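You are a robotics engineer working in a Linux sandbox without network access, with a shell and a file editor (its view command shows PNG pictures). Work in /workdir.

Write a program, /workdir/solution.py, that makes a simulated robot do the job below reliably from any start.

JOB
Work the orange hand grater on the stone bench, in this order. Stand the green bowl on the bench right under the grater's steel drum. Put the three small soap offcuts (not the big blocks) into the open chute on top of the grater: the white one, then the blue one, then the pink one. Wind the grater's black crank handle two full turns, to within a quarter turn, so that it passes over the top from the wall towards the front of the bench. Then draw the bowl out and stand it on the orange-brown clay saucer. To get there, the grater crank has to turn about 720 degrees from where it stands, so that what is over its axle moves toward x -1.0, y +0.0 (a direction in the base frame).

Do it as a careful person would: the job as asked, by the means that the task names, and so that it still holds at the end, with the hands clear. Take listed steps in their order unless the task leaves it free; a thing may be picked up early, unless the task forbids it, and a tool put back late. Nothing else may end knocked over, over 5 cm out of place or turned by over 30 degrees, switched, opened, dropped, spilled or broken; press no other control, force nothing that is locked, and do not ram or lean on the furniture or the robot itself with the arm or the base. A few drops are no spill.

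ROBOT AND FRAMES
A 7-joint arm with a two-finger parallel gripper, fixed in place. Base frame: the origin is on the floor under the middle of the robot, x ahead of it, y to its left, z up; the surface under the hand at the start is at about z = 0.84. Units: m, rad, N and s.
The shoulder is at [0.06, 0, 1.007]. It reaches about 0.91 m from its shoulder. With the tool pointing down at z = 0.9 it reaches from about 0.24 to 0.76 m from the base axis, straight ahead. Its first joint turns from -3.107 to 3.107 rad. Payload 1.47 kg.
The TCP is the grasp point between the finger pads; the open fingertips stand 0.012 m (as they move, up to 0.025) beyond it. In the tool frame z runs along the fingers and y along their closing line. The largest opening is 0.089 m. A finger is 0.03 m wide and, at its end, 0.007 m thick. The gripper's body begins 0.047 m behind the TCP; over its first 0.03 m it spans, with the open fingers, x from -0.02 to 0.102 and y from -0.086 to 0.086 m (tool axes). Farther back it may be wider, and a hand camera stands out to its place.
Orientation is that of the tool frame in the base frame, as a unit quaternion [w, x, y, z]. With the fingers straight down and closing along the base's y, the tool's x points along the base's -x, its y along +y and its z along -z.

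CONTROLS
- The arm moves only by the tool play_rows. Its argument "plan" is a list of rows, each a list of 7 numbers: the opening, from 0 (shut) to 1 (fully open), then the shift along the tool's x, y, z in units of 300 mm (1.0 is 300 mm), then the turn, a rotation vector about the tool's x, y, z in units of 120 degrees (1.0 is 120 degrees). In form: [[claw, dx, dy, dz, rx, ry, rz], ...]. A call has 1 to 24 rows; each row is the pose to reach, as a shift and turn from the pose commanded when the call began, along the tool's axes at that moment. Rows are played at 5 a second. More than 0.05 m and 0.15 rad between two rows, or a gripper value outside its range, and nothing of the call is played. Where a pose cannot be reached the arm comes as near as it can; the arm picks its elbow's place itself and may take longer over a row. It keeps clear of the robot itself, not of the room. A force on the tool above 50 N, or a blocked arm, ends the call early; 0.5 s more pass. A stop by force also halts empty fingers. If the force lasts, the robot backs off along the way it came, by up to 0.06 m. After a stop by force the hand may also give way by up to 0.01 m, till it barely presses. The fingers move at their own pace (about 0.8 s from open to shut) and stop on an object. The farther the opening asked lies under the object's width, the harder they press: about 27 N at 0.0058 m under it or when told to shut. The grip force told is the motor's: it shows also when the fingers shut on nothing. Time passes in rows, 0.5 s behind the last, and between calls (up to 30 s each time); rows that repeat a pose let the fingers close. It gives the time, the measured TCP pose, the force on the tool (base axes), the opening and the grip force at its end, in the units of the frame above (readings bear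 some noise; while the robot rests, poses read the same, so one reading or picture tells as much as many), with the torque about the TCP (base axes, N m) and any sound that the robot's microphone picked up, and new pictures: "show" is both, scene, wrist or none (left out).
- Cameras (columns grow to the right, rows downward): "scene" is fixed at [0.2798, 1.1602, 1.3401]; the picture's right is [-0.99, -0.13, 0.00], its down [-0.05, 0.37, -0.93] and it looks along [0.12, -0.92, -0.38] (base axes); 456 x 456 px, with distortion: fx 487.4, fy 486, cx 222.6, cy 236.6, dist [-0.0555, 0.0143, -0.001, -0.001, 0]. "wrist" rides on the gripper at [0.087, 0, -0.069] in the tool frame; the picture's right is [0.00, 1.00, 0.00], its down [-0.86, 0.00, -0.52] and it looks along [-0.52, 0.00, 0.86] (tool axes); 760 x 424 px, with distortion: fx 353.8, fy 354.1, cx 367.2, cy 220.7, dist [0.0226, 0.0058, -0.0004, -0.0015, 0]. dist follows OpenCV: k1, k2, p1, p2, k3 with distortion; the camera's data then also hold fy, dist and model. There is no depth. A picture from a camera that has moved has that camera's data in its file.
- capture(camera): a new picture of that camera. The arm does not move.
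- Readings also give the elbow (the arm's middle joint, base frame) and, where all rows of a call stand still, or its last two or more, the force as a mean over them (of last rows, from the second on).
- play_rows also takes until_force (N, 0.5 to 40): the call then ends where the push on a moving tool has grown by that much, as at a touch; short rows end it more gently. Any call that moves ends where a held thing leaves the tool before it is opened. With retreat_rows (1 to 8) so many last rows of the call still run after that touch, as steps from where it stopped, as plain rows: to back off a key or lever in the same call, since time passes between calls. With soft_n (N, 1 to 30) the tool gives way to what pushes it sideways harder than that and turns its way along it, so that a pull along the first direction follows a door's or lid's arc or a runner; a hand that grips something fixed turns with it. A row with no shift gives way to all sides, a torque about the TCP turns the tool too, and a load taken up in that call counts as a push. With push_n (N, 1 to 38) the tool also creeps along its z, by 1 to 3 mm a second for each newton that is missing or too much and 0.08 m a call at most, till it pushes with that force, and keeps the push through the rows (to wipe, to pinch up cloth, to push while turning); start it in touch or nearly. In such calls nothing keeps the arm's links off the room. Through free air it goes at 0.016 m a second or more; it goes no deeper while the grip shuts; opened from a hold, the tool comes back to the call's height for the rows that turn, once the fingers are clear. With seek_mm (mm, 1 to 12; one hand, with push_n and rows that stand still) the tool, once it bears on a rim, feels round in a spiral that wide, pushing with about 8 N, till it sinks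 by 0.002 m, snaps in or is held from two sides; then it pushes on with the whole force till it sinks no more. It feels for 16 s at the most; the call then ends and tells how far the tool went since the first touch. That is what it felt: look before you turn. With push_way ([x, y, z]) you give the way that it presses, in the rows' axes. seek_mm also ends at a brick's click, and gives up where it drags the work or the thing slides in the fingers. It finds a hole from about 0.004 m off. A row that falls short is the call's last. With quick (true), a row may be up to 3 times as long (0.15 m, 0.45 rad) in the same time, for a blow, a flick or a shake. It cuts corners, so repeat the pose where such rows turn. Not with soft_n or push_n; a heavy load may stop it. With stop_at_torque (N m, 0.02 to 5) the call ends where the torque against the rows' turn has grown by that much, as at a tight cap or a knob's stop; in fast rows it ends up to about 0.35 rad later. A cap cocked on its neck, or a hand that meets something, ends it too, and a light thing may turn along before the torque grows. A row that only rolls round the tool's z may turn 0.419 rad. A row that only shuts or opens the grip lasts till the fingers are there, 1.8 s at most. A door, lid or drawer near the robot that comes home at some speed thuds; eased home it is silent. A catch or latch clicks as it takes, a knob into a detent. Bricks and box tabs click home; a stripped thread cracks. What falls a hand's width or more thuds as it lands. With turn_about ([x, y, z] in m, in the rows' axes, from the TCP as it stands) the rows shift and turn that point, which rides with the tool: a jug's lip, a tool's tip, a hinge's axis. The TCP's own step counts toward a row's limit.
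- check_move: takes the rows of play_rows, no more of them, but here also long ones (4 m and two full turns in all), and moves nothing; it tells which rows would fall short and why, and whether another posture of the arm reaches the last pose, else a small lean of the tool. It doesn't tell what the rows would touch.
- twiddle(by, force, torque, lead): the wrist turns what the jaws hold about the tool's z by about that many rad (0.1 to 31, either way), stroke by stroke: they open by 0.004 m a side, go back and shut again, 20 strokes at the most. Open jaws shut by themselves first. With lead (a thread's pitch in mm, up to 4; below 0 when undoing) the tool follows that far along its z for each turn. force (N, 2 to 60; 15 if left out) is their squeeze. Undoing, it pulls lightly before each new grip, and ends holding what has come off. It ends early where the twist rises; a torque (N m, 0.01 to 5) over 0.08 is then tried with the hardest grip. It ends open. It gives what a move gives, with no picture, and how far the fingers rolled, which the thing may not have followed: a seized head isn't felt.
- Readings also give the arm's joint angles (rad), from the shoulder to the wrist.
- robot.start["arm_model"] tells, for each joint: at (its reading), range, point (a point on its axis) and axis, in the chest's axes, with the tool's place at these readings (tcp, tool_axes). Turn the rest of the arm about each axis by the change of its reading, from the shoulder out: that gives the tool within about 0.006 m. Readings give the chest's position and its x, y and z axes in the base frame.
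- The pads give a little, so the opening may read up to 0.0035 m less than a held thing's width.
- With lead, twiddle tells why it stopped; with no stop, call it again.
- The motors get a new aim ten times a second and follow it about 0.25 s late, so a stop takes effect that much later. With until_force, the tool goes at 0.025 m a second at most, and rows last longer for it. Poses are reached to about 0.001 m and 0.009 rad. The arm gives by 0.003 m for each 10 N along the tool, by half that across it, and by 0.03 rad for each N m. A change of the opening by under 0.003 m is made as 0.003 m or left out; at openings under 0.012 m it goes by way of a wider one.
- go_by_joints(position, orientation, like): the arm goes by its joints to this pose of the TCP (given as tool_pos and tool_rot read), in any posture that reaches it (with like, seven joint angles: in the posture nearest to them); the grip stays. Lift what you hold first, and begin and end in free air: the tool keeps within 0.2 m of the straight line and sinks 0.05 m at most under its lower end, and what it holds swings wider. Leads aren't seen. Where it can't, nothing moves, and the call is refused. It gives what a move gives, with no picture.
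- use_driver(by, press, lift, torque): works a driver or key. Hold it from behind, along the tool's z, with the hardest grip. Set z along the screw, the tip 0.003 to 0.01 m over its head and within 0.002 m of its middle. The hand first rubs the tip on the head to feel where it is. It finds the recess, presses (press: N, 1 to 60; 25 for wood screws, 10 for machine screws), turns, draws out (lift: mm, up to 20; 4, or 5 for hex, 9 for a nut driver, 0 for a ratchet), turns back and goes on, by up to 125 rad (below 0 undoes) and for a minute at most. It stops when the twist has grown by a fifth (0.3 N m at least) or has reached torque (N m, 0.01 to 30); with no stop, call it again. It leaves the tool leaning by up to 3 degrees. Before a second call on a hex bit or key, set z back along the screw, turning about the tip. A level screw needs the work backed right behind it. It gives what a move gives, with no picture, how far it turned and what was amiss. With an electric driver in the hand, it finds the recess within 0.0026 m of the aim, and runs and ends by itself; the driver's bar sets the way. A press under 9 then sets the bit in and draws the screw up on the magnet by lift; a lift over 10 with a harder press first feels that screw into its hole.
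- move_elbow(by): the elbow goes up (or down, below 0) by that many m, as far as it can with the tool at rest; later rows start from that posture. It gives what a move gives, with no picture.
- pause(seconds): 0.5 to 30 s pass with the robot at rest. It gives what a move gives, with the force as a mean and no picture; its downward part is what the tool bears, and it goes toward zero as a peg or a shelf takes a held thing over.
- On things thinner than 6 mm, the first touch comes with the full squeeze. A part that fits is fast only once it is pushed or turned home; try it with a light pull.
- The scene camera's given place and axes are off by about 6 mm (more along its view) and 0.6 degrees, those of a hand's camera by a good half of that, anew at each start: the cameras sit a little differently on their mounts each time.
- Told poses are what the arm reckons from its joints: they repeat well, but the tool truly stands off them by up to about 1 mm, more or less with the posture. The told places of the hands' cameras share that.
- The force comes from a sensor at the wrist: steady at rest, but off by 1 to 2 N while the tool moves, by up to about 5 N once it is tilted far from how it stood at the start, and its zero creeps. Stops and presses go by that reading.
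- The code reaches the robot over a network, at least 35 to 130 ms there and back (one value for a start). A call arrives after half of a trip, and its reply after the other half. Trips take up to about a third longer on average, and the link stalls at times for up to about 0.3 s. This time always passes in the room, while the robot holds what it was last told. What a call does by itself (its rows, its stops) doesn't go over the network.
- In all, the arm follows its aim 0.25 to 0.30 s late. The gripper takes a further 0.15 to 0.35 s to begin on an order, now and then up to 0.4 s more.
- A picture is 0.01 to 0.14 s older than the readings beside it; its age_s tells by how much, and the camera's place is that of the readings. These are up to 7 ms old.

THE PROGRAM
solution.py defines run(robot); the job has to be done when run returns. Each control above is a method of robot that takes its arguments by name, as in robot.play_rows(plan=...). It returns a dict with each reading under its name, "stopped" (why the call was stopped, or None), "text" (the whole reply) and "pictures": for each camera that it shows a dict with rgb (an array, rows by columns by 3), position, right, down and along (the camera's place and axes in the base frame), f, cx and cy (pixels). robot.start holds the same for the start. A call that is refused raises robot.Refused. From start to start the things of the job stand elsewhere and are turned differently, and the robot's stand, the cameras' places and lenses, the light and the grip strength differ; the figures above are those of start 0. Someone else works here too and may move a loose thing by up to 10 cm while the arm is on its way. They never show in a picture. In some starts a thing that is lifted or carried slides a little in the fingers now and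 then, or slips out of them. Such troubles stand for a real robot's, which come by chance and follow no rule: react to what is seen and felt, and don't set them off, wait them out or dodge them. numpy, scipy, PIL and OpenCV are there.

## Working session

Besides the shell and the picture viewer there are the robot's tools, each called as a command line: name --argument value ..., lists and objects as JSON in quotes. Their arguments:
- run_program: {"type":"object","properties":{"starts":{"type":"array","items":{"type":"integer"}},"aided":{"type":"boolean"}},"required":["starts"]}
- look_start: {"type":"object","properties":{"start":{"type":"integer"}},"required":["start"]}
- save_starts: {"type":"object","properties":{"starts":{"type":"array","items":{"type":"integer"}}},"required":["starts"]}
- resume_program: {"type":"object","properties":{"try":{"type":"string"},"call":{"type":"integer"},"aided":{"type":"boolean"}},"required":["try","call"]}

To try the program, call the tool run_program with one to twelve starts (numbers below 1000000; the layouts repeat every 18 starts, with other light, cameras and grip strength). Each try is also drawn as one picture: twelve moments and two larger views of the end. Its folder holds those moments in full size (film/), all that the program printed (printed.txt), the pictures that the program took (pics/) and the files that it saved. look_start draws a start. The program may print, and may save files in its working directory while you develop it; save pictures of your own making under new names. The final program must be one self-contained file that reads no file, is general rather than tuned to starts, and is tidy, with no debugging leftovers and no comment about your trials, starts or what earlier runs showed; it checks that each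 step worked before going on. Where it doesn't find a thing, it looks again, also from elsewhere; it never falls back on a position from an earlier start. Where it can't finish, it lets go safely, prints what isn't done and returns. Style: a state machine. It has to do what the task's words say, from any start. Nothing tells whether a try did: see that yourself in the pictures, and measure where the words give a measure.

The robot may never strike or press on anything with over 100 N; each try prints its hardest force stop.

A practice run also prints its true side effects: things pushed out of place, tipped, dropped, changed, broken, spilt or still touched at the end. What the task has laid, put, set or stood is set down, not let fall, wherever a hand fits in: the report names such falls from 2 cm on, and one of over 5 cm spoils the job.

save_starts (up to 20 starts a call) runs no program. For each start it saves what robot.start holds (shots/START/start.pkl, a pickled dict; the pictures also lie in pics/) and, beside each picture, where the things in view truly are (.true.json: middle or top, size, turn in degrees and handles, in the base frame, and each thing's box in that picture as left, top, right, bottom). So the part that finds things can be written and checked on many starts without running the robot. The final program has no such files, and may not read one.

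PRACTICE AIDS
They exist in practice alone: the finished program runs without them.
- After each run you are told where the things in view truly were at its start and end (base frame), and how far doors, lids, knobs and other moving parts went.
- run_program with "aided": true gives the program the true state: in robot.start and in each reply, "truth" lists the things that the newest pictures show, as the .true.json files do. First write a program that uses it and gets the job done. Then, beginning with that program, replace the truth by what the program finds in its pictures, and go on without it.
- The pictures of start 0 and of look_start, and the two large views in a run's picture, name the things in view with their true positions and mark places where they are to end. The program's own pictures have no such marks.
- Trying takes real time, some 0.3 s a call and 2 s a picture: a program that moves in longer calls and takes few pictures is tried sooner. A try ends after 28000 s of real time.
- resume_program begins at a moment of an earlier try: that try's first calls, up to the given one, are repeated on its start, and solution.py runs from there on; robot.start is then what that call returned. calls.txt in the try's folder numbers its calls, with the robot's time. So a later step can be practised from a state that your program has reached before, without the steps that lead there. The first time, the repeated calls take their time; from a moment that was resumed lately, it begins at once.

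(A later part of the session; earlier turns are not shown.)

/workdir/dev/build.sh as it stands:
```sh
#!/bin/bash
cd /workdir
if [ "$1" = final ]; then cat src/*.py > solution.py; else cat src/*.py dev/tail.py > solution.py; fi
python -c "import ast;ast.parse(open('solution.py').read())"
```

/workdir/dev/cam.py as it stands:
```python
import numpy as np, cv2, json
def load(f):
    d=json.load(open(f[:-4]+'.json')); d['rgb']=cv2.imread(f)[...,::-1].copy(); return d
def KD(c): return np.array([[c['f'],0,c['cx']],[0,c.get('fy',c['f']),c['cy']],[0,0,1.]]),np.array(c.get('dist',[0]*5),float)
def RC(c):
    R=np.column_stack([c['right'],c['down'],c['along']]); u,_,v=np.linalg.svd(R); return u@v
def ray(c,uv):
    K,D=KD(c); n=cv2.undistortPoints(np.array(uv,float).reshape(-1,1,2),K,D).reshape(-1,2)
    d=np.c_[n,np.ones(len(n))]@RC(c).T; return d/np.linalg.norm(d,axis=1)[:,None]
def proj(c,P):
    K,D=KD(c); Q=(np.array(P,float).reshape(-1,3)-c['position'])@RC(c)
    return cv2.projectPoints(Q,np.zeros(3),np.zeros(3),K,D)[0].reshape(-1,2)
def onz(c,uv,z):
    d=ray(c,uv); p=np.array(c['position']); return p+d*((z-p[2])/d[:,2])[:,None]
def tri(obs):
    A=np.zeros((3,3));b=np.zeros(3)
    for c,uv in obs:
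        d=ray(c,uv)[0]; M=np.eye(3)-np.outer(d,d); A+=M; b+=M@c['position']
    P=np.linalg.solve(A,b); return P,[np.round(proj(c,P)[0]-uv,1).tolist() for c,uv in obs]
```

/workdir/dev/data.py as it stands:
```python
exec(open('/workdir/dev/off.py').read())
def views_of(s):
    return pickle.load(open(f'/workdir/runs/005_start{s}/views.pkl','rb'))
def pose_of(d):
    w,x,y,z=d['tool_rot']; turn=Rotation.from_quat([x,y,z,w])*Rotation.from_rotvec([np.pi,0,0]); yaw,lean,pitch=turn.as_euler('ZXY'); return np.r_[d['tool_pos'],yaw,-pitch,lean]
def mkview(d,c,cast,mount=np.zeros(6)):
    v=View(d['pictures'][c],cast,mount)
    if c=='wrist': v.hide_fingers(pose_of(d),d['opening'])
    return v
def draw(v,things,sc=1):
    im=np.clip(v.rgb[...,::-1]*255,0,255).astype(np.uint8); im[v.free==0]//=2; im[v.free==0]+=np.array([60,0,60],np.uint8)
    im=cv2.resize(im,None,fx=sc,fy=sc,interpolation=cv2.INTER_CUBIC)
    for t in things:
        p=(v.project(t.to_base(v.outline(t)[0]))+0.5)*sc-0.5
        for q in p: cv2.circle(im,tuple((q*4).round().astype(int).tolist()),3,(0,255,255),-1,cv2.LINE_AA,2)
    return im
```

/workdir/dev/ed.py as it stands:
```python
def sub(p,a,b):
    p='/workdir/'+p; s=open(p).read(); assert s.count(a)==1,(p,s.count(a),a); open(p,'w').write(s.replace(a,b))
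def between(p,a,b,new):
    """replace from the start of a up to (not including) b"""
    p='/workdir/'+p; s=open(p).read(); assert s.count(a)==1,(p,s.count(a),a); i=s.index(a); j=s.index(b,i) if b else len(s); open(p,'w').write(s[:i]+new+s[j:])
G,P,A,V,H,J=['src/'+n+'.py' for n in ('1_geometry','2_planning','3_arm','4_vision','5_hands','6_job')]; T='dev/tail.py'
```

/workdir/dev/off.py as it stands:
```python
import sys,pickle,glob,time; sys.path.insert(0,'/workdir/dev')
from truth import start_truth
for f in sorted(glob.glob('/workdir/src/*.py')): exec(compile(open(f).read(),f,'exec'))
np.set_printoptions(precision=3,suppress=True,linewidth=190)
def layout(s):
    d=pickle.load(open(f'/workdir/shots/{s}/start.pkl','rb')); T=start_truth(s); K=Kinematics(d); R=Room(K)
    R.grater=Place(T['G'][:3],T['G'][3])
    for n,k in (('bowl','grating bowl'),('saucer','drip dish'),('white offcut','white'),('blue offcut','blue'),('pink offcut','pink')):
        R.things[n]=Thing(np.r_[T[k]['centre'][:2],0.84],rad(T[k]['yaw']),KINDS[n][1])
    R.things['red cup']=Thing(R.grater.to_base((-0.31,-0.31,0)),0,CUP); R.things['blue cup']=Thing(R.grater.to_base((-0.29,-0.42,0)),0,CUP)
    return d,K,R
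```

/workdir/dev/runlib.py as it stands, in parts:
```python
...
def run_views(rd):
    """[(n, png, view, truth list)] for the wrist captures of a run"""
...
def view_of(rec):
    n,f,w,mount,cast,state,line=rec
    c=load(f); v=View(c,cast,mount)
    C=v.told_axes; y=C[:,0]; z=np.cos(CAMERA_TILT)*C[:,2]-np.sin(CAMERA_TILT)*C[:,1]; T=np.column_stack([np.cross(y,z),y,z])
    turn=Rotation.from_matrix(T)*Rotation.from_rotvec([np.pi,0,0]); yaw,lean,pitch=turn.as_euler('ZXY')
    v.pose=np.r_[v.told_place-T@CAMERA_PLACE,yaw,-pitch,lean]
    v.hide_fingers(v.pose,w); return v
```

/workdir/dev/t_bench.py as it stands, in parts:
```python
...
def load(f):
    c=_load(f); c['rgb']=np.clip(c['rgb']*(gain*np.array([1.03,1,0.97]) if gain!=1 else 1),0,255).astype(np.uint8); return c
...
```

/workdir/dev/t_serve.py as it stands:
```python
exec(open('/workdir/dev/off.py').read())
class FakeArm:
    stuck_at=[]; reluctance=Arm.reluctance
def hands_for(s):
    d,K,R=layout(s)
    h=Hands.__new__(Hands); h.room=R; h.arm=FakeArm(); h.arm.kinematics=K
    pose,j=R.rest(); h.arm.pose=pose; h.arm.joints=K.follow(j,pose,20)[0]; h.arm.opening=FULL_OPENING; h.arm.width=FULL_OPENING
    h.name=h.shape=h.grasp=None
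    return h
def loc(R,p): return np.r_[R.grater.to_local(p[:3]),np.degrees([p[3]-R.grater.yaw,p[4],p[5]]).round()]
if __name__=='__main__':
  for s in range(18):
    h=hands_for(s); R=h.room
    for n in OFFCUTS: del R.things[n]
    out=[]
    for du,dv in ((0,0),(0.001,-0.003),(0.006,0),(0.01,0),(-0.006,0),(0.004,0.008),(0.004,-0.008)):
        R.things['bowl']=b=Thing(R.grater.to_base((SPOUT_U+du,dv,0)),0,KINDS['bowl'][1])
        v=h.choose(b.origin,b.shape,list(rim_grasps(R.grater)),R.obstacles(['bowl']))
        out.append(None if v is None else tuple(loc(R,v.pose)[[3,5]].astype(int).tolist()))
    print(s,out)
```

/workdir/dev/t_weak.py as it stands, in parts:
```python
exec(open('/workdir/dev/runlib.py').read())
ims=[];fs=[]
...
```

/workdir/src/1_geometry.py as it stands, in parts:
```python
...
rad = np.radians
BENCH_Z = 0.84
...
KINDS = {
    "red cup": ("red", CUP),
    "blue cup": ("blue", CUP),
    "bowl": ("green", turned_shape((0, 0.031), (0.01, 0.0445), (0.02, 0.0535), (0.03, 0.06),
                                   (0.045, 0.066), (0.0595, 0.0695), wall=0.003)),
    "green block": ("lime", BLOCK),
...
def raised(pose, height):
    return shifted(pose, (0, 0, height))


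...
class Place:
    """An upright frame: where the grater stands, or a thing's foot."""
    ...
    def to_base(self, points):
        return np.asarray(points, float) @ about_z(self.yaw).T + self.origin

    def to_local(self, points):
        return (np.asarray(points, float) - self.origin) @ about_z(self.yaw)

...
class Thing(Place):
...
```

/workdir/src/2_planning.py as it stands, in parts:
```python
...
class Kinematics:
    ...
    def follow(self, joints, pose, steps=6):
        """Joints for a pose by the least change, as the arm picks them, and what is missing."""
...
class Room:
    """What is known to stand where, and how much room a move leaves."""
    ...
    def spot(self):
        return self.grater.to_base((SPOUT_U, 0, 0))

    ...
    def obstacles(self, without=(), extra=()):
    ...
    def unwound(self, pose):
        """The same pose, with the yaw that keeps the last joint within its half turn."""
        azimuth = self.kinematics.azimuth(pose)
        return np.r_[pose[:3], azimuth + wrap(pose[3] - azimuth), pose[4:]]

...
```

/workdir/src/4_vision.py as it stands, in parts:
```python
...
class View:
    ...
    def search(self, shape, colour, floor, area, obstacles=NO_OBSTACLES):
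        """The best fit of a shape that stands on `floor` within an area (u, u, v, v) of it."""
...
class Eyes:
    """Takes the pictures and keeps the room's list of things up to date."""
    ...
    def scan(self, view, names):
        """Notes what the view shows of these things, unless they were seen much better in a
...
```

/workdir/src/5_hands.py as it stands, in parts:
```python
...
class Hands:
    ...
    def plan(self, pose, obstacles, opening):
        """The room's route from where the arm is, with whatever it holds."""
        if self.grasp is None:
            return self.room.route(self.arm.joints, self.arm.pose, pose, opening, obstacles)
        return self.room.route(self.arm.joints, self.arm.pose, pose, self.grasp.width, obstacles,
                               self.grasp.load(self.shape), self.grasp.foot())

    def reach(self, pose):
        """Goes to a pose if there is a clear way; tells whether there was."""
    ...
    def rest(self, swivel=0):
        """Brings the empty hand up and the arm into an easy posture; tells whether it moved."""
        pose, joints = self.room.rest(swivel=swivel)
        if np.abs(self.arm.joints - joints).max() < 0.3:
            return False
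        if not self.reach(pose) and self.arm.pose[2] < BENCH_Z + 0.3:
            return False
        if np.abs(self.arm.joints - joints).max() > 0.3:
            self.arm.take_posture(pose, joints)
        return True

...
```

```bash
cd /workdir && cat src/4_vision.py; cat dev/tail.py; cat dev/runlib.py
```

```text
# ---------------------------------------------------------------------------- seeing

# Hue and half its range in degrees; least and most saturation.
COLOURS = {
    "orange": (25, 8, 0.6, 1.0),
    "clay": (18, 8, 0.48, 0.8),
    "shaded clay": (12, 15, 0.48, 1.0),
    "pink": (11, 14, 0.18, 0.52),
    "red": (0, 9, 0.55, 1.0),
    "green": (120, 15, 0.5, 1.0),
    "lime": (88, 15, 0.3, 0.8),
    "blue": (218, 18, 0.45, 1.0),
    "white": (0, 180, 0.0, 0.17),
    "black": (0, 180, 0.0, 1.0),
}
VESSEL_COLOURS = ("green", "red")  # what these enclose, such as flakes, counts with them
NO_OBSTACLES = np.zeros((0, 9))


def colour_cast(rgb):
    """A camera's tint, from the nearly grey mid-tones of a picture."""
    pixels = rgb.reshape(-1, 3).astype(np.float32)
    top = pixels.max(axis=1)
    pixels, cast = pixels[(top > 50) & (top < 225)], np.ones(3, np.float32)
    for least in (0.55, 0.7, 0.8):
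        balanced = pixels / cast
        grey = pixels[balanced.min(axis=1) > least * balanced.max(axis=1)]
        if len(grey):
            cast = np.median(grey / grey.mean(axis=1, keepdims=True), axis=0)
    return cast


def sample(image, pixels):
    return map_coordinates(image, [pixels[..., 1], pixels[..., 0]], order=1, mode="nearest")


class View:
    """A picture and its camera. `mount` is how the camera is shifted and turned off its told
    place, in its own axes."""

    def __init__(self, picture, cast, mount=np.zeros(6)):
        raw = cv2.GaussianBlur(picture["rgb"].astype(np.float32), (0, 0), 0.6) / 255
        self.rgb = raw / cast ** (1 - raw ** 6)  # highlights lose their tint as they burn out
        self.hue = cv2.cvtColor(self.rgb, cv2.COLOR_RGB2HSV)[..., 0]
        self.saturation = np.ptp(self.rgb, axis=2) / (self.rgb.max(axis=2) + 0.02)
        self.told_place = np.array(picture["position"])
        self.told_axes = Rotation.from_matrix(
            np.column_stack([picture[name] for name in ("right", "down", "along")])).as_matrix()
        self.focal = np.array([picture["f"], picture.get("fy", picture["f"])])
        self.centre = np.array([picture["cx"], picture["cy"]])
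        self.distortion = picture.get("dist", [0] * 5)
        self.mount = mount
        self.free = np.ones(self.hue.shape, np.uint8)
        self.features = {}

    def project(self, points):
        """Pixels of base points; those behind the camera land far outside the picture."""
        local = (points - self.told_place) @ self.told_axes - self.mount[:3]
        local = local @ cv2.Rodrigues(self.mount[3:])[0]
        x, y = (local[..., i] / np.maximum(local[..., 2], 1e-6) for i in (0, 1))
        k1, k2, p1, p2, k3 = self.distortion
        r2 = np.minimum(x * x + y * y, 2.0)
        bend = 1 + r2 * (k1 + r2 * (k2 + r2 * k3))
        xc, yc = np.clip(x, -2, 2), np.clip(y, -2, 2)
        bent = np.stack([x * bend + 2 * p1 * xc * yc + p2 * (r2 + 2 * xc * xc),
                         y * bend + 2 * p2 * xc * yc + p1 * (r2 + 2 * yc * yc)], axis=-1)
        return np.clip(bent * self.focal + self.centre, -1e4, 1e4)

    def hide(self, points):
        """Leaves out the part of the picture that a convex body covers."""
        hull = cv2.convexHull(self.project(points).astype(np.int32))
        cv2.fillConvexPoly(self.free, hull, 0)
        cv2.polylines(self.free, [hull], True, 0, 5)

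    def hide_fingers(self, pose, opening):
        for side in (-1, 1):
            corners = [(x, side * (opening / 2 + y), z) for x in (-0.015, 0.015)
                       for z, thickness in ((fingertip(opening), 0.01), (-0.005, 0.016),
                                            (-0.045, 0.03))
                       for y in (0, thickness)]
            self.hide(corners @ axes(pose).T + pose[:3])

    def sees(self, points, obstacles=NO_OBSTACLES):
        column, row = np.moveaxis(self.project(points).round().astype(int), -1, 0)
        rows, columns = self.free.shape
        seen = (row >= 3) & (row < rows - 3) & (column >= 3) & (column < columns - 3)
        seen &= self.free[np.clip(row, 0, rows - 1), np.clip(column, 0, columns - 1)] > 0
        if len(obstacles) and len(points):
            sights = points + np.linspace(0.1, 0.95, 40)[:, None, None] ** 2 \
                * (self.told_place - points)
            seen &= gaps(obstacles, sights.reshape(-1, 3)).reshape(40, -1).min(axis=0) > 0
        return seen

    def feature(self, colour):
        """A picture in which things of this colour stand out by about 1."""
        if colour not in self.features:
            hue, spread, least, _ = COLOURS[colour]
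            if colour == "white":
                feature = np.log(self.rgb.min(axis=2) + 0.05) / 0.3
            elif colour == "black":
                feature = -np.log(self.rgb.max(axis=2) + 0.1)
            else:
                off = np.abs((self.hue - hue + 180) % 360 - 180)
                feature = np.clip(1 - (off - spread) / 5, 0, 1) \
                    * np.clip(self.saturation / (least + 0.08), 0, 1)
            if colour in VESSEL_COLOURS:
                feature = np.maximum(feature, binary_erosion(binary_fill_holes(feature > 0.5)))
            self.features[colour] = feature
        return self.features[colour]

    def shows(self, points, colour):
        """Which of these points have the colour."""
        hue, spread, least, most = COLOURS[colour]
        column, row = self.project(points).round().astype(int).T
        at = np.clip(row, 0, self.hue.shape[0] - 1), np.clip(column, 0, self.hue.shape[1] - 1)
        if colour in VESSEL_COLOURS:
            return self.feature(colour)[at] > 0.7
        bright = self.rgb[at].max(axis=1)
        if colour == "black":
            return bright < 0.3
        tinted = (np.abs((self.hue[at] - hue + 180) % 360 - 180) <= spread + 2) \
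            & (self.saturation[at] >= 0.75 * least) & (self.saturation[at] <= most)
        return tinted | (bright < 0.15) if colour == "shaded clay" else tinted & (bright > 0.1)

    def outline(self, thing, count=64):
        """Points of the thing's own frame that lie on its outline, with the outward normals."""
        corners = thing.shape.points
        pixels = self.project(thing.to_base(corners))
        ring = cv2.convexHull(pixels.astype(np.float32), returnPoints=False).ravel()
        ring = np.r_[ring, ring[0]]
        sides = np.diff(pixels[ring], axis=0)
        lengths = np.linalg.norm(sides, axis=1) + 1e-9
        along = np.r_[0, np.cumsum(lengths)]
        at = (np.arange(count) + 0.5) / count * along[-1]
        points = np.column_stack([np.interp(at, along, values) for values in corners[ring].T])
        normals = (sides / lengths[:, None])[np.searchsorted(along, at) - 1] @ [[0, -1], [1, 0]]
        return points, normals

    def edges(self, thing, colour, reach, obstacles=NO_OBSTACLES):
        """For the outline's points that are in sight: the points, their normals, the pixels of
        the colour's edge within `reach` metres, and that edge's strength."""
        points, normals = self.outline(thing)
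        seen = self.sees(thing.to_base(points), obstacles)
        pixels, points, normals = self.project(thing.to_base(points))[seen], points[seen], \
            normals[seen]
        span = max(1.5, reach * self.focal[0] / np.linalg.norm(thing.origin - self.told_place))
        offsets = np.linspace(-span, span, 33)
        inside, outside = (
            sum(sample(self.feature(colour), pixels[:, None] + normals[:, None]
                       * (offsets + side * depth)[:, None]) for depth in (1, 2, 3)) / 3
            for side in (-1, 1))
        steps = inside - outside
        best = np.argmax(steps * (1 - 0.3 * (offsets / span) ** 2), axis=1)
        return points, normals, pixels + normals * offsets[best, None], \
            steps[np.arange(len(best)), best]

    def rate(self, thing, colour, obstacles=NO_OBSTACLES):
        """From 0 to 1, how well the picture bears the thing out."""
        points, _, _, steps = self.edges(thing, colour, 0.0018, obstacles)
        middle = np.array([0, 0, thing.shape.height / 2])
        inner = thing.to_base(np.vstack([middle + share * (points - middle)
                                         for share in (0.3, 0.6, 0.85)]))
        inner = inner[self.sees(inner, obstacles)]
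        if len(points) < 12:
            return 0.0
        coloured = (self.shows(inner, colour).sum() + 4) / (len(inner) + 4)
        support = np.clip(steps / 0.5, 0, 1)
        weakest = np.convolve(np.r_[support, support], np.ones(10) / 10, "valid").min()
        return (0.6 * support.mean() + 0.4 * weakest) * coloured ** 0.5 \
            * min(1.0, 0.45 + len(points) / 110)

    def fit(self, thing, colour, obstacles=NO_OBSTACLES, reaches=(0.014, 0.008, 0.004, 0.0025)):
        """Shifts and turns the thing until its outline lies on the colour's edges."""
        for reach in reaches:
            points, normals, found, steps = self.edges(thing, colour, reach, obstacles)
            if (steps > 0.2).sum() < 12:
                return replace(thing, score=0.0)
            scale = np.linalg.norm(thing.origin - self.told_place) / self.focal[0]

            def moved(change):
                return replace(thing, origin=thing.origin + np.r_[change[:2], 0],
                               yaw=thing.yaw + change[2] / thing.shape.half[0])

            def misfit(change):
                pixels = self.project(moved(change).to_base(points))
                return scale * ((pixels - found) * normals).sum(axis=1)

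            change, base = np.zeros(3), misfit(np.zeros(3))
            slopes = np.column_stack([(misfit(1e-4 * way) - base) / 1e-4 for way in np.eye(3)])
            for _ in range(4):
                weights = np.clip(steps / 0.5, 0, 1) ** 2 \
                    / (1 + ((base + slopes @ change) / (0.4 * reach)) ** 2)
                change = -np.linalg.solve((slopes.T * weights) @ slopes + 0.2 * np.eye(3),
                                          (slopes.T * weights) @ base)
            thing = moved(change)
        return replace(thing, score=self.rate(thing, colour, obstacles))

    def search(self, shape, colour, floor, area, obstacles=NO_OBSTACLES):
        """The best fit of a shape that stands on `floor` within an area (u, u, v, v) of it."""
        def within(u, v, *_):
            return (u > area[0]) & (u < area[1]) & (v > area[2]) & (v < area[3])

        cell = shape.half[1] / 5
        margin = 2 * shape.half[0]
        u, v = np.meshgrid(np.arange(area[0] - margin, area[1] + margin, cell),
                           np.arange(area[2] - margin, area[3] + margin, cell), indexing="ij")
        grid = floor.to_base(np.stack([u, v, np.full(u.shape, 0.7 * shape.height)], axis=-1))
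        seen = self.sees(grid)
        plan = sample(self.feature(colour), self.project(grid))
        plan = cv2.GaussianBlur(np.where(seen, plan, np.quantile(plan, 0.1)), (0, 0), 0.7)
        radii = np.linspace(1.2 * shape.half[1], 1.7 * shape.half[0], 5) / cell
        surround = np.sort([
            np.min([np.roll(plan, np.round(radius * heading(angle)[:2]).astype(int), (0, 1))
                    for radius in radii], axis=0) for angle in np.arange(10) * np.pi / 5], axis=0)
        blobs = cv2.GaussianBlur(cv2.blur(plan, (5, 5)) - surround[-3:].mean(axis=0), (0, 0), 1.5)
        peaks = seen & (blobs == cv2.dilate(blobs, np.ones((9, 9)))) & (blobs > 0.1) & within(u, v)
        centres = grid[peaks][np.argsort(-blobs[peaks])]
        centres = centres[self.sees(centres, obstacles)]
        best = Thing(floor.origin, 0.0, shape, 0.0)
        for centre in centres[:10]:
            turns = [0.0] if shape.is_round else np.arange(8) * np.pi / 8
            guesses = [Thing(np.r_[centre[:2], floor.origin[2]], yaw, shape) for yaw in turns]
            guesses.sort(key=lambda thing: -np.clip(self.edges(thing, colour, cell)[3], 0, 1).sum())
            for guess in guesses[:2]:
                thing = self.fit(guess, colour, obstacles)
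                if thing.score > best.score and within(*floor.to_local(thing.origin)):
                    best = thing
        return best


def grater_marks():
    """Points of the grater's frame that look orange from most sides, and points that don't."""
    skin = [(0.15, 0, h) for h in (0.04, 0.08, 0.12, 0.16, 0.2)]
    skin += [(u, v, 0.005) for u in (0.085, 0.2) for v in (-0.055, 0.055)]
    skin += [(u, 0, 0.235) for u in (0.075, 0.1, 0.125, 0.15)]
    skin += [(u, v, 0.268) for u in (-0.039, 0.039) for v in np.linspace(-0.055, 0.055, 5)]
    skin += [(u, v, 0.268) for u in (-0.013, 0.013) for v in (-0.055, 0.055)]
    around = [(u, 0, h) for u in (-0.04, 0.02, 0.07) for h in (0.06, 0.11)]
    around += [(0.02, v, 0) for v in (-0.06, 0.06)] + [(0.14, v, 0) for v in (-0.13, 0.13)]
    around += [(-0.065, v, 0.25) for v in (-0.04, 0, 0.04)]
    around += [(u, v, 0.274) for u in (-0.03, 0.03) for v in (-0.075, 0.075)]
    return np.array(skin), np.array(around)


def spot_grater(views, shoulder):
    """Roughly where the grater stands, as a Thing with a score; it is ahead of the robot and
    faces it."""
    skin, around = grater_marks()

    def rate(places, yaw):
        scores = []
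        for view in views:
            means = []
            for points in (skin, around):
                points = places[:, None] + points @ about_z(yaw).T
                seen = view.sees(points)
                orange = (sample(view.feature("orange"), view.project(points)) * seen).sum(axis=1)
                means.append((orange + 0.3 * (~seen).sum(axis=1)) / seen.shape[1])
            scores.append(means[0] - 0.6 * means[1])
        return np.mean(scores, axis=0)

    def best_of(x, y, yaws):
        places = np.stack([*np.meshgrid(x, y), np.full((len(y), len(x)), BENCH_Z)], -1)
        places = places.reshape(-1, 3)
        offset = places[:, :2] - shoulder[:2]
        distance = np.linalg.norm(offset, axis=1)
        best = Thing(places[0], 0.0, CHUTE, -1.0)
        for yaw in yaws:
            likely = places[(offset @ heading(yaw)[:2] > 0.6 * distance)
                            & (distance > 0.35) & (distance < 0.85)]
            if len(likely) and (scores := rate(likely, yaw)).max() > best.score:
                best = Thing(likely[scores.argmax()], yaw, CHUTE, scores.max())
        return best

    wide, near = np.arange(-0.9, 0.95, 0.02), np.arange(-0.04, 0.041, 0.005)
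    rough = best_of(wide[wide > shoulder[0]], wide, rad(np.arange(-180, 180, 7.5)))
    return best_of(rough.origin[0] + near, rough.origin[1] + near,
                   rough.yaw + rad(np.arange(-15, 16, 2.5)))


def measure_grater(views, grater):
    """Fits the chute's outline in several hand pictures, together with the camera's mount."""
    doubt = np.array([0.05, 0.05, 0.001, 0.3, 0.0025, 0.0025, 0.004] + [rad(0.25)] * 3)
    values = np.r_[np.zeros(2), grater.origin[2] - BENCH_Z, 0, views[0].mount]

    def apply(values):
        for view in views:
            view.mount = values[4:]
        return Thing(np.r_[grater.origin[:2], BENCH_Z] + values[:3], grater.yaw + values[3], CHUTE)

    def misfit(values):
        chute = apply(values)
        pixels = np.concatenate([
            ((view.project(chute.to_base(points)) - found) * normals).sum(axis=1)[steps > 0.5]
            for view, (points, normals, found, steps) in zip(views, edges)])
        return np.r_[0.5 * np.sign(pixels) * np.sqrt(np.log1p((pixels / blur) ** 2)) * blur,
                     values / doubt]

    for reach, blur in ((0.03, 10), (0.016, 6), (0.008, 3), (0.004, 1.5), (0.003, 1)):
        edges = [view.edges(apply(values), "orange", reach) for view in views]
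        if sum((steps > 0.5).sum() for *_, steps in edges) < 20:
            return replace(grater, score=0.0), values[4:]
        values = least_squares(misfit, values, x_scale=doubt, max_nfev=20).x
    chute = apply(values)
    steps = np.concatenate([view.edges(chute, "orange", 0.0015)[3] for view in views])
    return replace(chute, score=(steps > 0.5).sum() / (64 * len(views))), values[4:]


def measure_crank(views, room):
    """The crank's angle, or None where the pictures don't show its handle."""
    obstacles = room.obstacles(without=["handle"])

    def rate(angle):
        points = np.array([room.on_handle(angle, v) for v in np.linspace(-0.14, -0.095, 6)])
        return np.mean([view.sees(points, obstacles) & view.shows(points, "black")
                        for view in views])

    def sharpness(angle):
        return sum(np.clip(view.edges(room.handle(angle), "black", 0.002, obstacles)[3], 0, 1).sum()
                   for view in views)

    angles = rad(np.arange(-180, 180, 3))
    shares = np.array([rate(angle) for angle in angles])
    if shares.max() < 0.3:
        return None
    angle = max(angles[shares >= 0.8 * shares.max()], key=sharpness)
    return max(angle + rad(np.arange(-3, 3.1, 1)), key=sharpness)


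def place_in_chute(view, grater, colour, shape):
    """Where along the drum an even patch of an offcut's colour lies, or None. The bare drum
    is uneven with its holes."""
    u, v = np.meshgrid(*(np.arange(-half, half, 0.001) for half in CHUTE_INNER))
    points = grater.to_base(np.c_[u.ravel(), v.ravel(), np.full(u.size, DRUM_TOP + shape.height)])
    coloured = (view.sees(points) & view.shows(points, colour)).reshape(u.shape)
    bright = sample(view.rgb.max(axis=2), view.project(points)).reshape(u.shape)
    patch = {"size": (round(1000 * shape.half[1]), round(1160 * shape.half[0])), "mode": "constant"}
    even = (uniform_filter(coloured.astype(float), **patch) > 0.9) \
        & (minimum_filter(bright, **patch) > 0.72 * uniform_filter(bright, **patch))
    return v[even].mean() if even.sum() >= 10 else None


class Eyes:
    """Takes the pictures and keeps the room's list of things up to date."""

    SURE = 0.68

    def __init__(self, robot, arm, room):
        self.robot, self.arm, self.room = robot, arm, room
        self.casts = {camera: colour_cast(picture["rgb"])
                      for camera, picture in robot.start["pictures"].items()}
        self.mount = np.zeros(6)
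        self.tumbled = set()

    def scene_view(self):
        return View(self.robot.capture(camera="scene")["pictures"]["scene"], self.casts["scene"])

    def hand_view(self):
        picture = self.robot.capture(camera="wrist")["pictures"]["wrist"]
        view = View(picture, self.casts["wrist"], self.mount)
        view.hide_fingers(self.arm.pose, self.arm.width)
        return view

    def find(self, view, name, height=0.0):
        """The thing as this view shows it, standing so high over the bench; or None. An offcut
        that has fallen may lie on any face, though mostly it lies flat."""
        colour, usual = KINDS[name]
        shapes = [usual]
        if name in OFFCUTS and name in self.tumbled:
            shapes += [bar_shape(OFFCUT_LENGTH, usual.height, OFFCUT_WIDTH),
                       bar_shape(OFFCUT_WIDTH, usual.height, OFFCUT_LENGTH)]
        floor, obstacles = self.room.grater.at_height(height), self.room.obstacles([name])
        fits = [view.search(shape, colour, floor, WORK_AREA, obstacles) for shape in shapes]
        if name in self.room.things:
            fits.append(view.fit(self.room.things[name], colour, obstacles))
        thing = max(fits, key=lambda fit: fit.score - 0.12 * (fit.shape != usual))
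        return thing if thing.score >= (0.5 if "cup" in name else self.SURE) else None

    def confirm_in_bowl(self, view, name):
        """An offcut known to lie in the bowl, if the view bears that out; or None. From close by
        its sides look as green as the bowl, so its outline can't be measured anew."""
        known = self.room.things.get(name)
        if known is None or not self.room.in_bowl(known):
            return None
        fit = view.fit(known, KINDS[name][0], self.room.obstacles([name]))
        return known if fit.score > 0.3 and fit.distance_to(known.origin) < 0.013 else None

    def find_saucer(self, view, foot):
        """Finds the saucer anew while the bowl, with its foot there, may hide most of it."""
        obstacles = self.room.obstacles(["bowl", "saucer"])
        bowl = view.fit(Thing(foot, 0.0, KINDS["bowl"][1]), "green", obstacles)
        view.hide(bowl.to_base(bowl.shape.points))
        known = self.room.things["saucer"]
        saucer = max(view.search(known.shape, "clay", self.room.grater, WORK_AREA, obstacles),
                     view.fit(known, "shaded clay", obstacles), key=lambda fit: fit.score)
        if saucer.score < 0.45:
            return None
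        self.room.things["saucer"] = saucer
        return saucer

    def scan(self, view, names):
        """Notes what the view shows of these things, unless they were seen much better in a
        place that this view doesn't refute."""
        for name in names:
            thing, known = self.find(view, name), self.room.things.get(name)
            if thing is None:
                continue
            if known is None or thing.score > known.score - 0.15 or \
                    thing.distance_to(known.origin) > 0.02 and view.sees(
                        known.origin[None], self.room.obstacles([name])).all():
                self.room.things[name] = thing


# ---- dev logging (not part of the final program)
import time as _time
_log = open('log.txt', 'w')
def L(*a):
    print(*a, file=_log, flush=True)
np.set_printoptions(precision=3, suppress=True, linewidth=200)
_J = {}
def _loc(p):
    g = _J['job'].room.grater
    if g is None: return np.round(p, 3)
    return np.r_[g.to_local(p[:3]), np.degrees([p[3] - g.yaw, p[4], p[5]]).round()] if len(p) == 6 else g.to_local(p)
def _truth(r):
    out = {}
    for t in r.get('truth', []) or []:
        n = t['name']
        if n == 'soap offcut': n = {0.016: 'white', 0.019: 'blue', 0.022: 'pink'}.get(round(min(t['size']), 3), 'x') + ' offcut'
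        n = {'grating bowl': 'bowl', 'drip dish': 'saucer'}.get(n, n)
        out[n] = t
    return out
class Spy:
    def __init__(self, robot):
        self.r = robot; self.Refused = robot.Refused; self.start = robot.start; self.n = 0; self.truth = _truth(robot.start); self.fresh = {}
    def __getattr__(self, name):
        f = getattr(self.r, name)
        def call(**k):
            r = f(**k); self.n += 1
            if name == 'capture':
                self.fresh = _truth(r); self.truth.update(self.fresh)
                L(f'#{self.n} capture', k['camera'], ' '.join(f"{n.split()[0]}{_loc(np.array(t['centre']))}t{t.get('tilt')}" for n, t in self.fresh.items() if n in KINDS), 'crank', self.fresh.get('grater crank', {}).get('now'))
            elif name != 'play_rows': L(f'#{self.n}', name, k, np.array(r.get('joint angles')), r['stopped'])
            return r
        return call
_play = Arm.play
def play(self, poses, loaded=False, **o):
    st = _play(self, poses, loaded, **o); r = self.reading
    L(f"#{self.robot.n} t{r['t']:.0f} n{len(poses)} {_loc(self.measured(poses[-1][3]))} w{r['opening']:.4f} F{np.array(r['ft_force']).round(1)} q{np.array(r['joint angles']).round(2)}", o.get('until_force', ''), (st or '')[:70], r['text'][r['text'].find('sound'):][:80].split('\n')[0] if 'sound' in r['text'] else '')
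    if not st and (np.linalg.norm(np.array(r['tool_pos']) - poses[-1][:3]) > 0.008 or np.abs(self.measured(poses[-1][3])[3:] - poses[-1][3:]).max() > 0.05): L('   SHORT want', _loc(poses[-1]), r['text'][:420].replace('\n', ' | '))
    return st
Arm.play = play
_find = Eyes.find
def find(self, view, name, *a, **k):
    t = _find(self, view, name, *a, **k); tr = self.robot.fresh.get(name)
    if t and (name in OFFCUTS or name in ('bowl', 'saucer')):
        L('   see', name, _loc(t.origin), f'yaw {np.degrees(wrap(2*(t.yaw-self.room.grater.yaw))/2):.0f} s{t.score:.2f} h{t.shape.height}', '' if not tr else f"err {1000*t.distance_to(np.array(tr['centre'])):.1f}")
    return t
Eyes.find = find
def _wrap(cls, name):
    f = getattr(cls, name)
    def g(self, *a, **k):
        L('==', name, *[x for x in a if isinstance(x, (str, float, int))]); t = _time.time()
        try: r = f(self, *a, **k)
        except Exception as e:
            L('!!', name, repr(e)); raise
        if isinstance(r, Visit): L('   visit', _loc(r.pose), 'open', round(r.grasp.opening, 3), 'door', _loc(r.door[-1])[:3], f'{_time.time()-t:.1f}s')
        if isinstance(r, Thing): L('   ->', _loc(r.origin), round(r.score, 2))
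        if name in ('look_in_chute', 'push_to_wall'): L('   v', r)
        if name == 'inspect_grater': L('   mount', *self.eyes.mount.round(5)); L('   graterat', *self.room.grater.origin.round(4), round(self.room.grater.yaw, 4))
        if name in ('read_crank',): L('   crank', np.degrees(self.room.crank_angle).round(1))
        if name in ('inspect_grater', 'find_grater') and 'grater bowl spot' in self.robot.truth:
            sp = self.robot.truth['grater bowl spot']; L('   grater err', 1000 * (self.room.grater.to_local(sp['top']) - (SPOUT_U, 0, 0)), np.degrees(wrap(self.room.grater.yaw - rad(sp['yaw'] - 90))).round(2), self.room.grater.score)
        return r
    g.__name__ = name; setattr(cls, name, g)
for _n in list(vars(Job)):
    if _n not in ('run', 'tick', 'crank_pose', 'off_crank', 'next_offcut', 'chute_grasps', 'plan_stroke', 'shifting_grasps') and not _n.startswith('_') and callable(vars(Job)[_n]): _wrap(Job, _n)
_wrap(Eyes, 'find_saucer')
for _n in ('rest', 'survey', 'choose', 'pick', 'set_down', 'put_aside', 'get_clear', 'travel'): _wrap(Hands, _n)
def run(robot):
    job = _J['job'] = Job(Spy(robot)); job.run()
exec(open('/workdir/dev/data.py').read())
import re,json,os
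from cam import load
def run_views(rd):
    """[(n, png, view, truth list)] for the wrist captures of a run"""
    pngs=sorted(glob.glob(f'{rd}/pics/*_wrist.png'),key=lambda f:int(os.path.basename(f).split('_')[0]))
    cast=colour_cast(load(pngs[0])['rgb']); w=0.089; k=0; out=[]; mount=np.zeros(6); state=''
    for line in open(f'{rd}/log.txt'):
        m=re.search(r' w(0\.\d+) F',line)
        if m: w=float(m.group(1))
        if line.startswith('   mount'): mount=np.array(line.split()[1:],float)
        if line.startswith('== '): state=line.split()[1] if line.split()[1] in ('find_grater','inspect_grater','survey','make_room','place_bowl','feed','wind','serve','check_saucer','check_grater') else state
        if 'capture wrist' in line:
            k+=1
            if k>=len(pngs): break
            out.append((int(line.split()[0][1:]),pngs[k],w,mount,cast,state,line))
    return out
def view_of(rec):
    n,f,w,mount,cast,state,line=rec
    c=load(f); v=View(c,cast,mount)
    C=v.told_axes; y=C[:,0]; z=np.cos(CAMERA_TILT)*C[:,2]-np.sin(CAMERA_TILT)*C[:,1]; T=np.column_stack([np.cross(y,z),y,z])
    turn=Rotation.from_matrix(T)*Rotation.from_rotvec([np.pi,0,0]); yaw,lean,pitch=turn.as_euler('ZXY')
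    v.pose=np.r_[v.told_place-T@CAMERA_PLACE,yaw,-pitch,lean]
    v.hide_fingers(v.pose,w); return v
```

```bash
cd /workdir && cat > dev/t_phantom.py <<'EOF'
exec(open('/workdir/dev/runlib.py').read())
import pickle
def replay(rd,upto=10**6,verbose=True):
    log=open(f'{rd}/log.txt').read()
    g=[float(x) for x in re.search(r'graterat (.*)',log).group(1).split()]
    R=Room(None); R.grater=Place(np.array(g[:3]),g[3])
    E=Eyes.__new__(Eyes); E.room=R; E.tumbled=set()
    m=np.array(re.search(r'mount (.*)',log).group(1).split(),float)
    for rec in run_views(rd):
        if rec[0]>upto: break
        if rec[5]=='find_grater': continue
        v=view_of(rec); v.mount=m
        before=dict(R.things)
        E.scan(v,KINDS)
        for n,t in R.things.items():
            if before.get(n) is not t and ('cup' in n or 'block' in n):
                print(rec[0],n,R.grater.to_local(t.origin)[:2].round(3),round(t.score,2))
if __name__=='__main__': replay('runs/'+sys.argv[1],int(sys.argv[2]))
EOF
python dev/t_phantom.py 033_start2007 165
```

```text
13 red cup [-0.31  -0.311] 0.9
13 blue cup [-0.291 -0.425] 0.7
17 red cup [-0.309 -0.311] 1.0
17 blue cup [-0.289 -0.422] 0.85
19 green block [-0.309  0.586] 0.85
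21 red cup [-0.309 -0.311] 1.0
26 red cup [-0.309 -0.31 ] 0.87
26 blue cup [-0.289 -0.422] 0.85
33 red cup [-0.309 -0.311] 1.0
33 blue cup [-0.289 -0.423] 0.84
35 green block [-0.309  0.586] 0.91
37 red cup [-0.309 -0.311] 1.0
```

```bash
cd /workdir && grep -E "^#(4[0-9]|5[0-9]|6[0-9]|7[0-5]|86|89|100|102|126|137|140|157|159|160|164|170|171) " runs/033_start2007/log.txt | grep -v capture | sed 's/  */ /g' | cut -c1-190; python - <<'EOF'
import pickle
d=pickle.load(open('/workdir/shots/9/start.pkl','rb')); print(d['arm_model']['range'])
EOF
```

```text
#40 t90 n2 [-0.19 -0.001 0.195 0. 63. 0. ] w0.0580 F[ 2. -1.8 -0.3] q[-0.55 -0.61 0.22 2.71 -1.56 0.3 1.86] 
#41 t93 n8 [ -0.028 0.125 0.064 -57. 65. 0. ] w0.0580 F[ 0.8 -2.5 0.6] q[-0.2 0.92 0.45 1.23 -1.35 1.75 2.23] 
#43 t95 n2 [ -0.006 0.094 0.046 -57. 65. -0. ] w0.0580 F[ 0.7 -2.4 1.1] q[-0.26 0.9 0.42 1.3 -1.37 1.66 2.24] 
#44 t98 n12 [ 0.016 0.058 0.026 -57. 65. 0. ] w0.0580 F[ 0.6 -2.8 0.7] q[-0.35 0.91 0.42 1.34 -1.41 1.6 2.26] 6.0 
#45 t100 n2 [ 0.016 0.058 0.026 -57. 65. -0. ] w0.0339 F[ 0.6 -2.8 0.7] q[-0.35 0.91 0.42 1.34 -1.41 1.6 2.26] 
#46 t102 n8 [ -0.017 0.109 0.051 -57. 65. -0. ] w0.0339 F[ 0.6 -2.7 0.6] q[-0.23 0.92 0.43 1.26 -1.35 1.7 2.24] 
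#47 t105 n14 [-0.178 0.097 0.052 18. 65. 0. ] w0.0339 F[ 2.1 -1.7 -1.2] q[-0.59 -0.04 0.49 2.58 -2.53 0.6 2.8 ] 
#48 t107 n3 [-0.177 0.098 0.041 18. 65. 0. ] w0.0339 F[ 1.9 -1.3 -1.3] q[-0.58 0. 0.49 2.58 -2.54 0.64 2.8 ] 6.0 
#49 t109 n14 [-0.177 0.098 0.026 18. 65. 0. ] w0.0339 F[ 1.8 -1.2 -0.2] q[-0.58 0.05 0.49 2.58 -2.56 0.69 2.81] 3.0 stopped in row 11: the force on the tool changed by as much as was ask 
#50 t111 n2 [-0.177 0.098 0.026 18. 65. 0. ] w0.0580 F[ 1.7 -1.3 -0.7] q[-0.58 0.05 0.49 2.58 -2.56 0.69 2.81] 
#51 t112 n3 [-0.203 0.089 0.039 18. 65. 0. ] w0.0580 F[ 1.9 -1.6 -1. ] q[-0.56 -0.07 0.5 2.66 -2.51 0.64 2.83] 
#52 t113 n2 [-0.255 0.073 0.065 18. 65. 0. ] w0.0580 F[ 1.8 -1.3 -1.1] q[-0.49 -0.36 0.52 2.81 -2.38 0.5 2.82] 
#54 t117 n2 [-0.255 0.072 0.065 18. 65. 0. ] w0.0269 F[ 1.9 -1.5 -1.2] q[-0.49 -0.36 0.51 2.81 -2.38 0.5 2.82] 
#55 t122 n23 [ -0.405 0.224 0.15 87. 3. -18. ] w0.0269 F[ 1.1 0. -0.1] q[-1.7 -0.69 1.69 1.64 -2.64 -1.19 2.38] 
#56 t123 n2 [ -0.414 0.23 0.148 89. 0. -19. ] w0.0269 F[ 1.1 -0.1 -0.1] q[-1.7 -0.73 1.71 1.6 -2.65 -1.22 2.37] 
#58 t126 n2 [ -0.402 0.231 0.106 90. -0. -19. ] w0.0269 F[ 0.9 0. -0.1] q[-1.74 -0.75 1.78 1.66 -2.63 -1.11 2.35] 
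#59 t129 n12 [ -0.387 0.231 0.064 90. -0. -19. ] w0.0269 F[ 1.4 -0.1 -0.3] q[-1.8 -0.79 1.83 1.72 -2.56 -1.03 2.29] 6.0 
#60 t131 n2 [ -0.387 0.231 0.064 90. -0. -19. ] w0.0059 F[ 1.4 0. -0.2] q[-1.8 -0.79 1.83 1.72 -2.56 -1.03 2.29] 
#61 t132 n3 [ -0.387 0.232 0.089 90. -0. -19. ] w0.0059 F[ 1.1 -0.1 -0.5] q[-1.8 -0.77 1.81 1.68 -2.6 -1.08 2.31] 
#62 t136 n15 [ -0.164 -0.001 0.086 90. 0. -19. ] w0.0059 F[ 1.1 -0.1 -0.6] q[-2.47 -0.51 1.83 1.89 -2.58 -0.83 1.52] 
#63 t139 n13 [ -0.104 0. 0.076 90. -0. -19. ] w0.0059 F[ 1.2 0. -0.8] q[-2.76 -0.68 1.97 1.65 -2.44 -0.93 1.41] 6.0 
#64 t142 n14 [ -0.104 -0.001 0.063 90. 0. -19. ] w0.0059 F[0.9 0.3 0.5] q[-2.78 -0.67 2.02 1.67 -2.44 -0.89 1.41] 3.0 stopped in row 10: the force on the tool changed by as much as was ask 
#65 t143 n2 [ -0.104 -0.001 0.063 90. 0. -19. ] w0.0269 F[1.2 0. 0. ] q[-2.78 -0.67 2.02 1.67 -2.44 -0.89 1.41] 
#66 t145 n4 [ -0.114 -0. 0.092 90. 0. -19. ] w0.0269 F[ 1.3 -0.3 0. ] q[-2.72 -0.64 1.95 1.67 -2.48 -0.94 1.44] 
#67 t146 n2 [ -0.133 -0. 0.146 90. -0. -19. ] w0.0269 F[0.9 0.1 0. ] q[-2.62 -0.56 1.85 1.63 -2.57 -1.04 1.52] 
#70 t167 n17 [-0.214 0.207 0.127 30. 41. -0. ] w0.0269 F[ 1.4 -0.3 -0.6] q[-1.86 -0.63 1.53 2. -2.09 -0.59 2.57] 
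#71 t169 n2 [-0.214 0.208 0.127 30. 41. 0. ] w0.0888 F[ 1.7 -0.3 -0.7] q[-1.86 -0.63 1.53 2. -2.09 -0.59 2.57] 
#74 t218 n2 [-0.214 0.208 0.127 30. 41. 0. ] w0.0739 F[ 1.5 -0.5 -0.7] q[-1.86 -0.63 1.53 2. -2.09 -0.59 2.57] 
#75 t220 n8 [-0.173 0.223 0.115 53. 12. -0. ] w0.0739 F[ 0.9 0. -0.4] q[-2.77 -1.03 1.94 0.92 -2.1 -1.46 2.53] 
#86 t238 n2 [-0.223 0.203 0.115 53. 12. -0. ] w0.0739 F[ 0.7 0.4 -0.3] q[-2.48 -0.85 1.88 1.38 -2.2 -1.31 2.42] 
#89 t255 n5 [-0.189 0.096 0.118 18. 12. 0. ] w0.0580 F[1.2 0.4 0.1] q[-2.45 -0.84 1.66 1.62 -2.22 -1.27 2.75] 
#100 t272 n2 [-0.23 0.054 0.118 17. 12. -0. ] w0.0580 F[ 0.7 0. -0.1] q[-2.23 -0.74 1.51 1.9 -2.29 -1.18 2.67] 
#102 t287 n6 [-0.262 0.188 0.126 30. 41. -0. ] w0.0580 F[ 1.4 -0.3 -0.4] q[-1.6 -0.71 1.31 2.17 -2.03 -0.63 2.55] 
#126 t437 n8 [ -0.197 0.199 0.115 143. -20. 0. ] w0.0580 F[ 0.8 -1. 1. ] q[-2.66 -1.06 2.02 0.82 -2.56 -1.5 1.19] 
#137 t456 n2 [ -0.241 0.232 0.116 158. -20. -0. ] w0.0580 F[ 0.7 -0.9 1.4] q[-2.46 -0.95 2.05 1.04 -2.63 -1.35 1.02] 
#140 t477 n6 [-0.263 0.19 0.128 30. 41. -0. ] w0.0580 F[ 1.4 -0.5 0.1] q[-1.6 -0.72 1.31 2.17 -2.03 -0.64 2.55] 
#157 t553 n2 [ -0.281 0.273 0.115 159. -20. 0. ] w0.0580 F[ 0.9 -0.8 1.1] q[-2.43 -1.07 1.96 0.85 -2.51 -1.48 1.11] 
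#159 t575 n21 [-0.333 0.223 0.111 75. 45. 0. ] w0.0580 F[ 0.3 -0.6 -0.2] q[-2.02 0.06 1.88 2.38 -1.86 -0.43 1.34] 
#160 t578 n13 [-0.361 0.196 0.058 30. 81. -0. ] w0.0580 F[ 1.4 -2.5 -0.3] q[-1.02 0.44 1.61 2.84 -2.31 1.55 2.61] 
#164 t587 n18 [ -0.246 0.26 0.116 -21. -0. -0. ] w0.0580 F[ 0.6 -0.6 1. ] q[-0.9 0.99 1.58 1.62 -0.99 1.56 1.87] 
#170 t603 n24 [-0.167 0.13 0.328 -0. 20. -0. ] w0.0339 F[ 1.1 -0.5 0.9] q[-1.3 0.78 1.99 1.54 -1.09 1.79 1.25] 
#171 t605 n7 [-0.006 0.13 0.329 -0. 20. 0. ] w0.0339 F[ 0.8 -0.6 0.6] q[-0.77 0.86 1.53 0.8 -1.29 1.8 0.84] 
[[-3.05433, 3.05433], [-2.02458, 2.05949], [-3.05433, 3.05433], [-0.05236, 3.15905], [-3.05433, 3.05433], [-1.65806, 3.10669], [-3.05433, 3.05433]]
```

```bash
cd /workdir && cat > dev/t_dbg.py <<'EOF'
exec(open('/workdir/dev/t_serve.py').read().split("if __name__")[0])
h=hands_for(9); R=h.room; K=h.arm.kinematics
R.things['bowl']=Thing(R.spot(),0,KINDS['bowl'][1])
del R.things['pink offcut']
txt=open('runs/033_start2007/log.txt').read()
import re
def state(n,txt=txt):
    m=re.search(rf'^#{n} t\d+ n\d+ \[([^\]]*)\] w(\S+) F\[[^\]]*\] q\[([^\]]*)\]',txt,re.M)
    p=np.array(m.group(1).split(),float); q=np.array(m.group(3).split(),float)
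    pose=np.r_[R.grater.to_base(p[:3]),R.grater.yaw+rad(p[3]),rad(p[4:])]
    return pose,K.follow(q,pose,20)[0],float(m.group(2))
for n in (67,71,86,100,103,118,137,141,157):
    h.arm.pose,h.arm.joints,w=state(n); pose,j=R.rest(); out=[]
    for name,c in (('rest',pose),('keep',np.r_[pose[:3],h.arm.pose[3:]]),('p50',np.r_[pose[:4],rad(50),0]),('p75',np.r_[pose[:4],rad(75),0]),('low',raised(pose,-0.1)),('lowkeep',np.r_[raised(pose,-0.1)[:3],h.arm.pose[3:]]),('low50',np.r_[raised(pose,-0.1)[:4],rad(50),0])):
        gap,_,jj=h.plan(R.unwound(c),R.obstacles(),w); out.append(f'{name} {gap:.3f}')
    print(n,' '.join(out))
EOF
python dev/t_dbg.py
```

```text
67 rest -1.000 keep -1.000 p50 0.036 p75 0.041 low 0.021 lowkeep 0.023 low50 0.042
71 rest -1.000 keep 0.034 p50 0.062 p75 0.070 low 0.030 lowkeep 0.071 low50 0.068
86 rest -1.000 keep -1.000 p50 0.057 p75 0.063 low 0.027 lowkeep 0.011 low50 0.063
100 rest -1.000 keep -1.000 p50 0.052 p75 0.057 low 0.024 lowkeep 0.008 low50 0.059
103 rest -1.000 keep 0.033 p50 0.060 p75 0.080 low 0.028 lowkeep 0.068 low50 0.077
118 rest -1.000 keep -1.000 p50 0.049 p75 0.057 low 0.022 lowkeep 0.008 low50 0.057
137 rest -1.000 keep -1.000 p50 -1.000 p75 -1.000 low 0.007 lowkeep -1.000 low50 0.014
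141 rest -1.000 keep 0.033 p50 0.060 p75 0.079 low 0.028 lowkeep 0.068 low50 0.076
157 rest -1.000 keep -1.000 p50 -1.000 p75 -1.000 low -1.000 lowkeep -1.000 low50 0.008
```

```bash
cd /workdir && python - <<'EOF'
exec(open('dev/ed.py').read())
sub(H,'''        if not self.reach(pose) and self.arm.pose[2] < BENCH_Z + 0.3:
            return False
''','''        # A wrist that is bent backwards gets up only with the fingers pointing ahead.
        ahead = np.r_[pose[:4], rad(50), 0]
        ways_up = pose, ahead, raised(ahead, -0.05), raised(ahead, -0.1)
        if not any(map(self.reach, ways_up)) and self.arm.pose[2] < BENCH_Z + 0.3:
            return False
''')
EOF
dev/build.sh && awk 'length>100' src/*.py
```

```text
(no output)
```

run_program --starts '[2007]' --aided true

```text
start 2007: the program ran to its end; ended at 509 s after 246 calls; force stops 0; side effects: none; picture: runs/034_start2007/film.png
truly, at the start (base frame, m): grating bowl middle [0.54, 0.098, 0.87], turned 138.0 degrees; grater bowl spot top [0.577, -0.266, 0.84], turned 45.0 degrees; soap offcut middle [0.654, -0.005, 0.848], turned -82.0 degrees; soap offcut middle [0.297, -0.088, 0.849], turned 68.0 degrees; soap offcut middle [0.65, -0.265, 0.851], turned -103.0 degrees; grater crank middle [0.596, -0.296, 1.04], turned to -0.0 degrees (shut 0.0, open 360.0); drip dish middle [0.722, 0.235, 0.847], turned -125.0 degrees
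truly, at the end (base frame, m): grating bowl middle [0.721, 0.234, 0.874], turned -176.0 degrees; grater bowl spot top [0.577, -0.266, 0.84], turned 45.0 degrees; soap offcut middle [0.566, -0.304, 1.096], turned 135.0 degrees; soap offcut middle [0.591, -0.28, 1.097], turned -45.0 degrees; grater crank middle [0.596, -0.296, 1.04], turned to 720.4 degrees (shut 0.0, open 360.0); drip dish middle [0.722, 0.235, 0.847], turned -125.0 degrees; doser gate lever middle [0.384, -0.476, 1.092], turned to -0.0 degrees (shut 0.0, open 60.0)
truly, parts that move: grater crank turns from 0 (shut) to 360 (open) degrees: -0 at the start, -0 to 720.4 on the way, 720.4 at the end; doser gate lever turns from 0 (shut) to 60 (open) degrees: -0 at the start, -0 to -0 on the way, -0 at the end; doser lever turns from 0 (shut) to 46 (open) degrees: -0 at the start, -0 to -0 on the way, -0 at the end; soap press lever turns from 0 (shut) to 82 (open) degrees: -0 at the start, -0 to -0 on the way, -0 at the end; melter valve turns from 0 (shut) to 90 (open) degrees: 0 at the start, 0 to 0 on the way, 0 at the end; right soap bench drawer slides from 0 (shut) to 321 (open) mm: 0 at the start, 0 to 0 on the way, 0 at the end
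The job is done.
```

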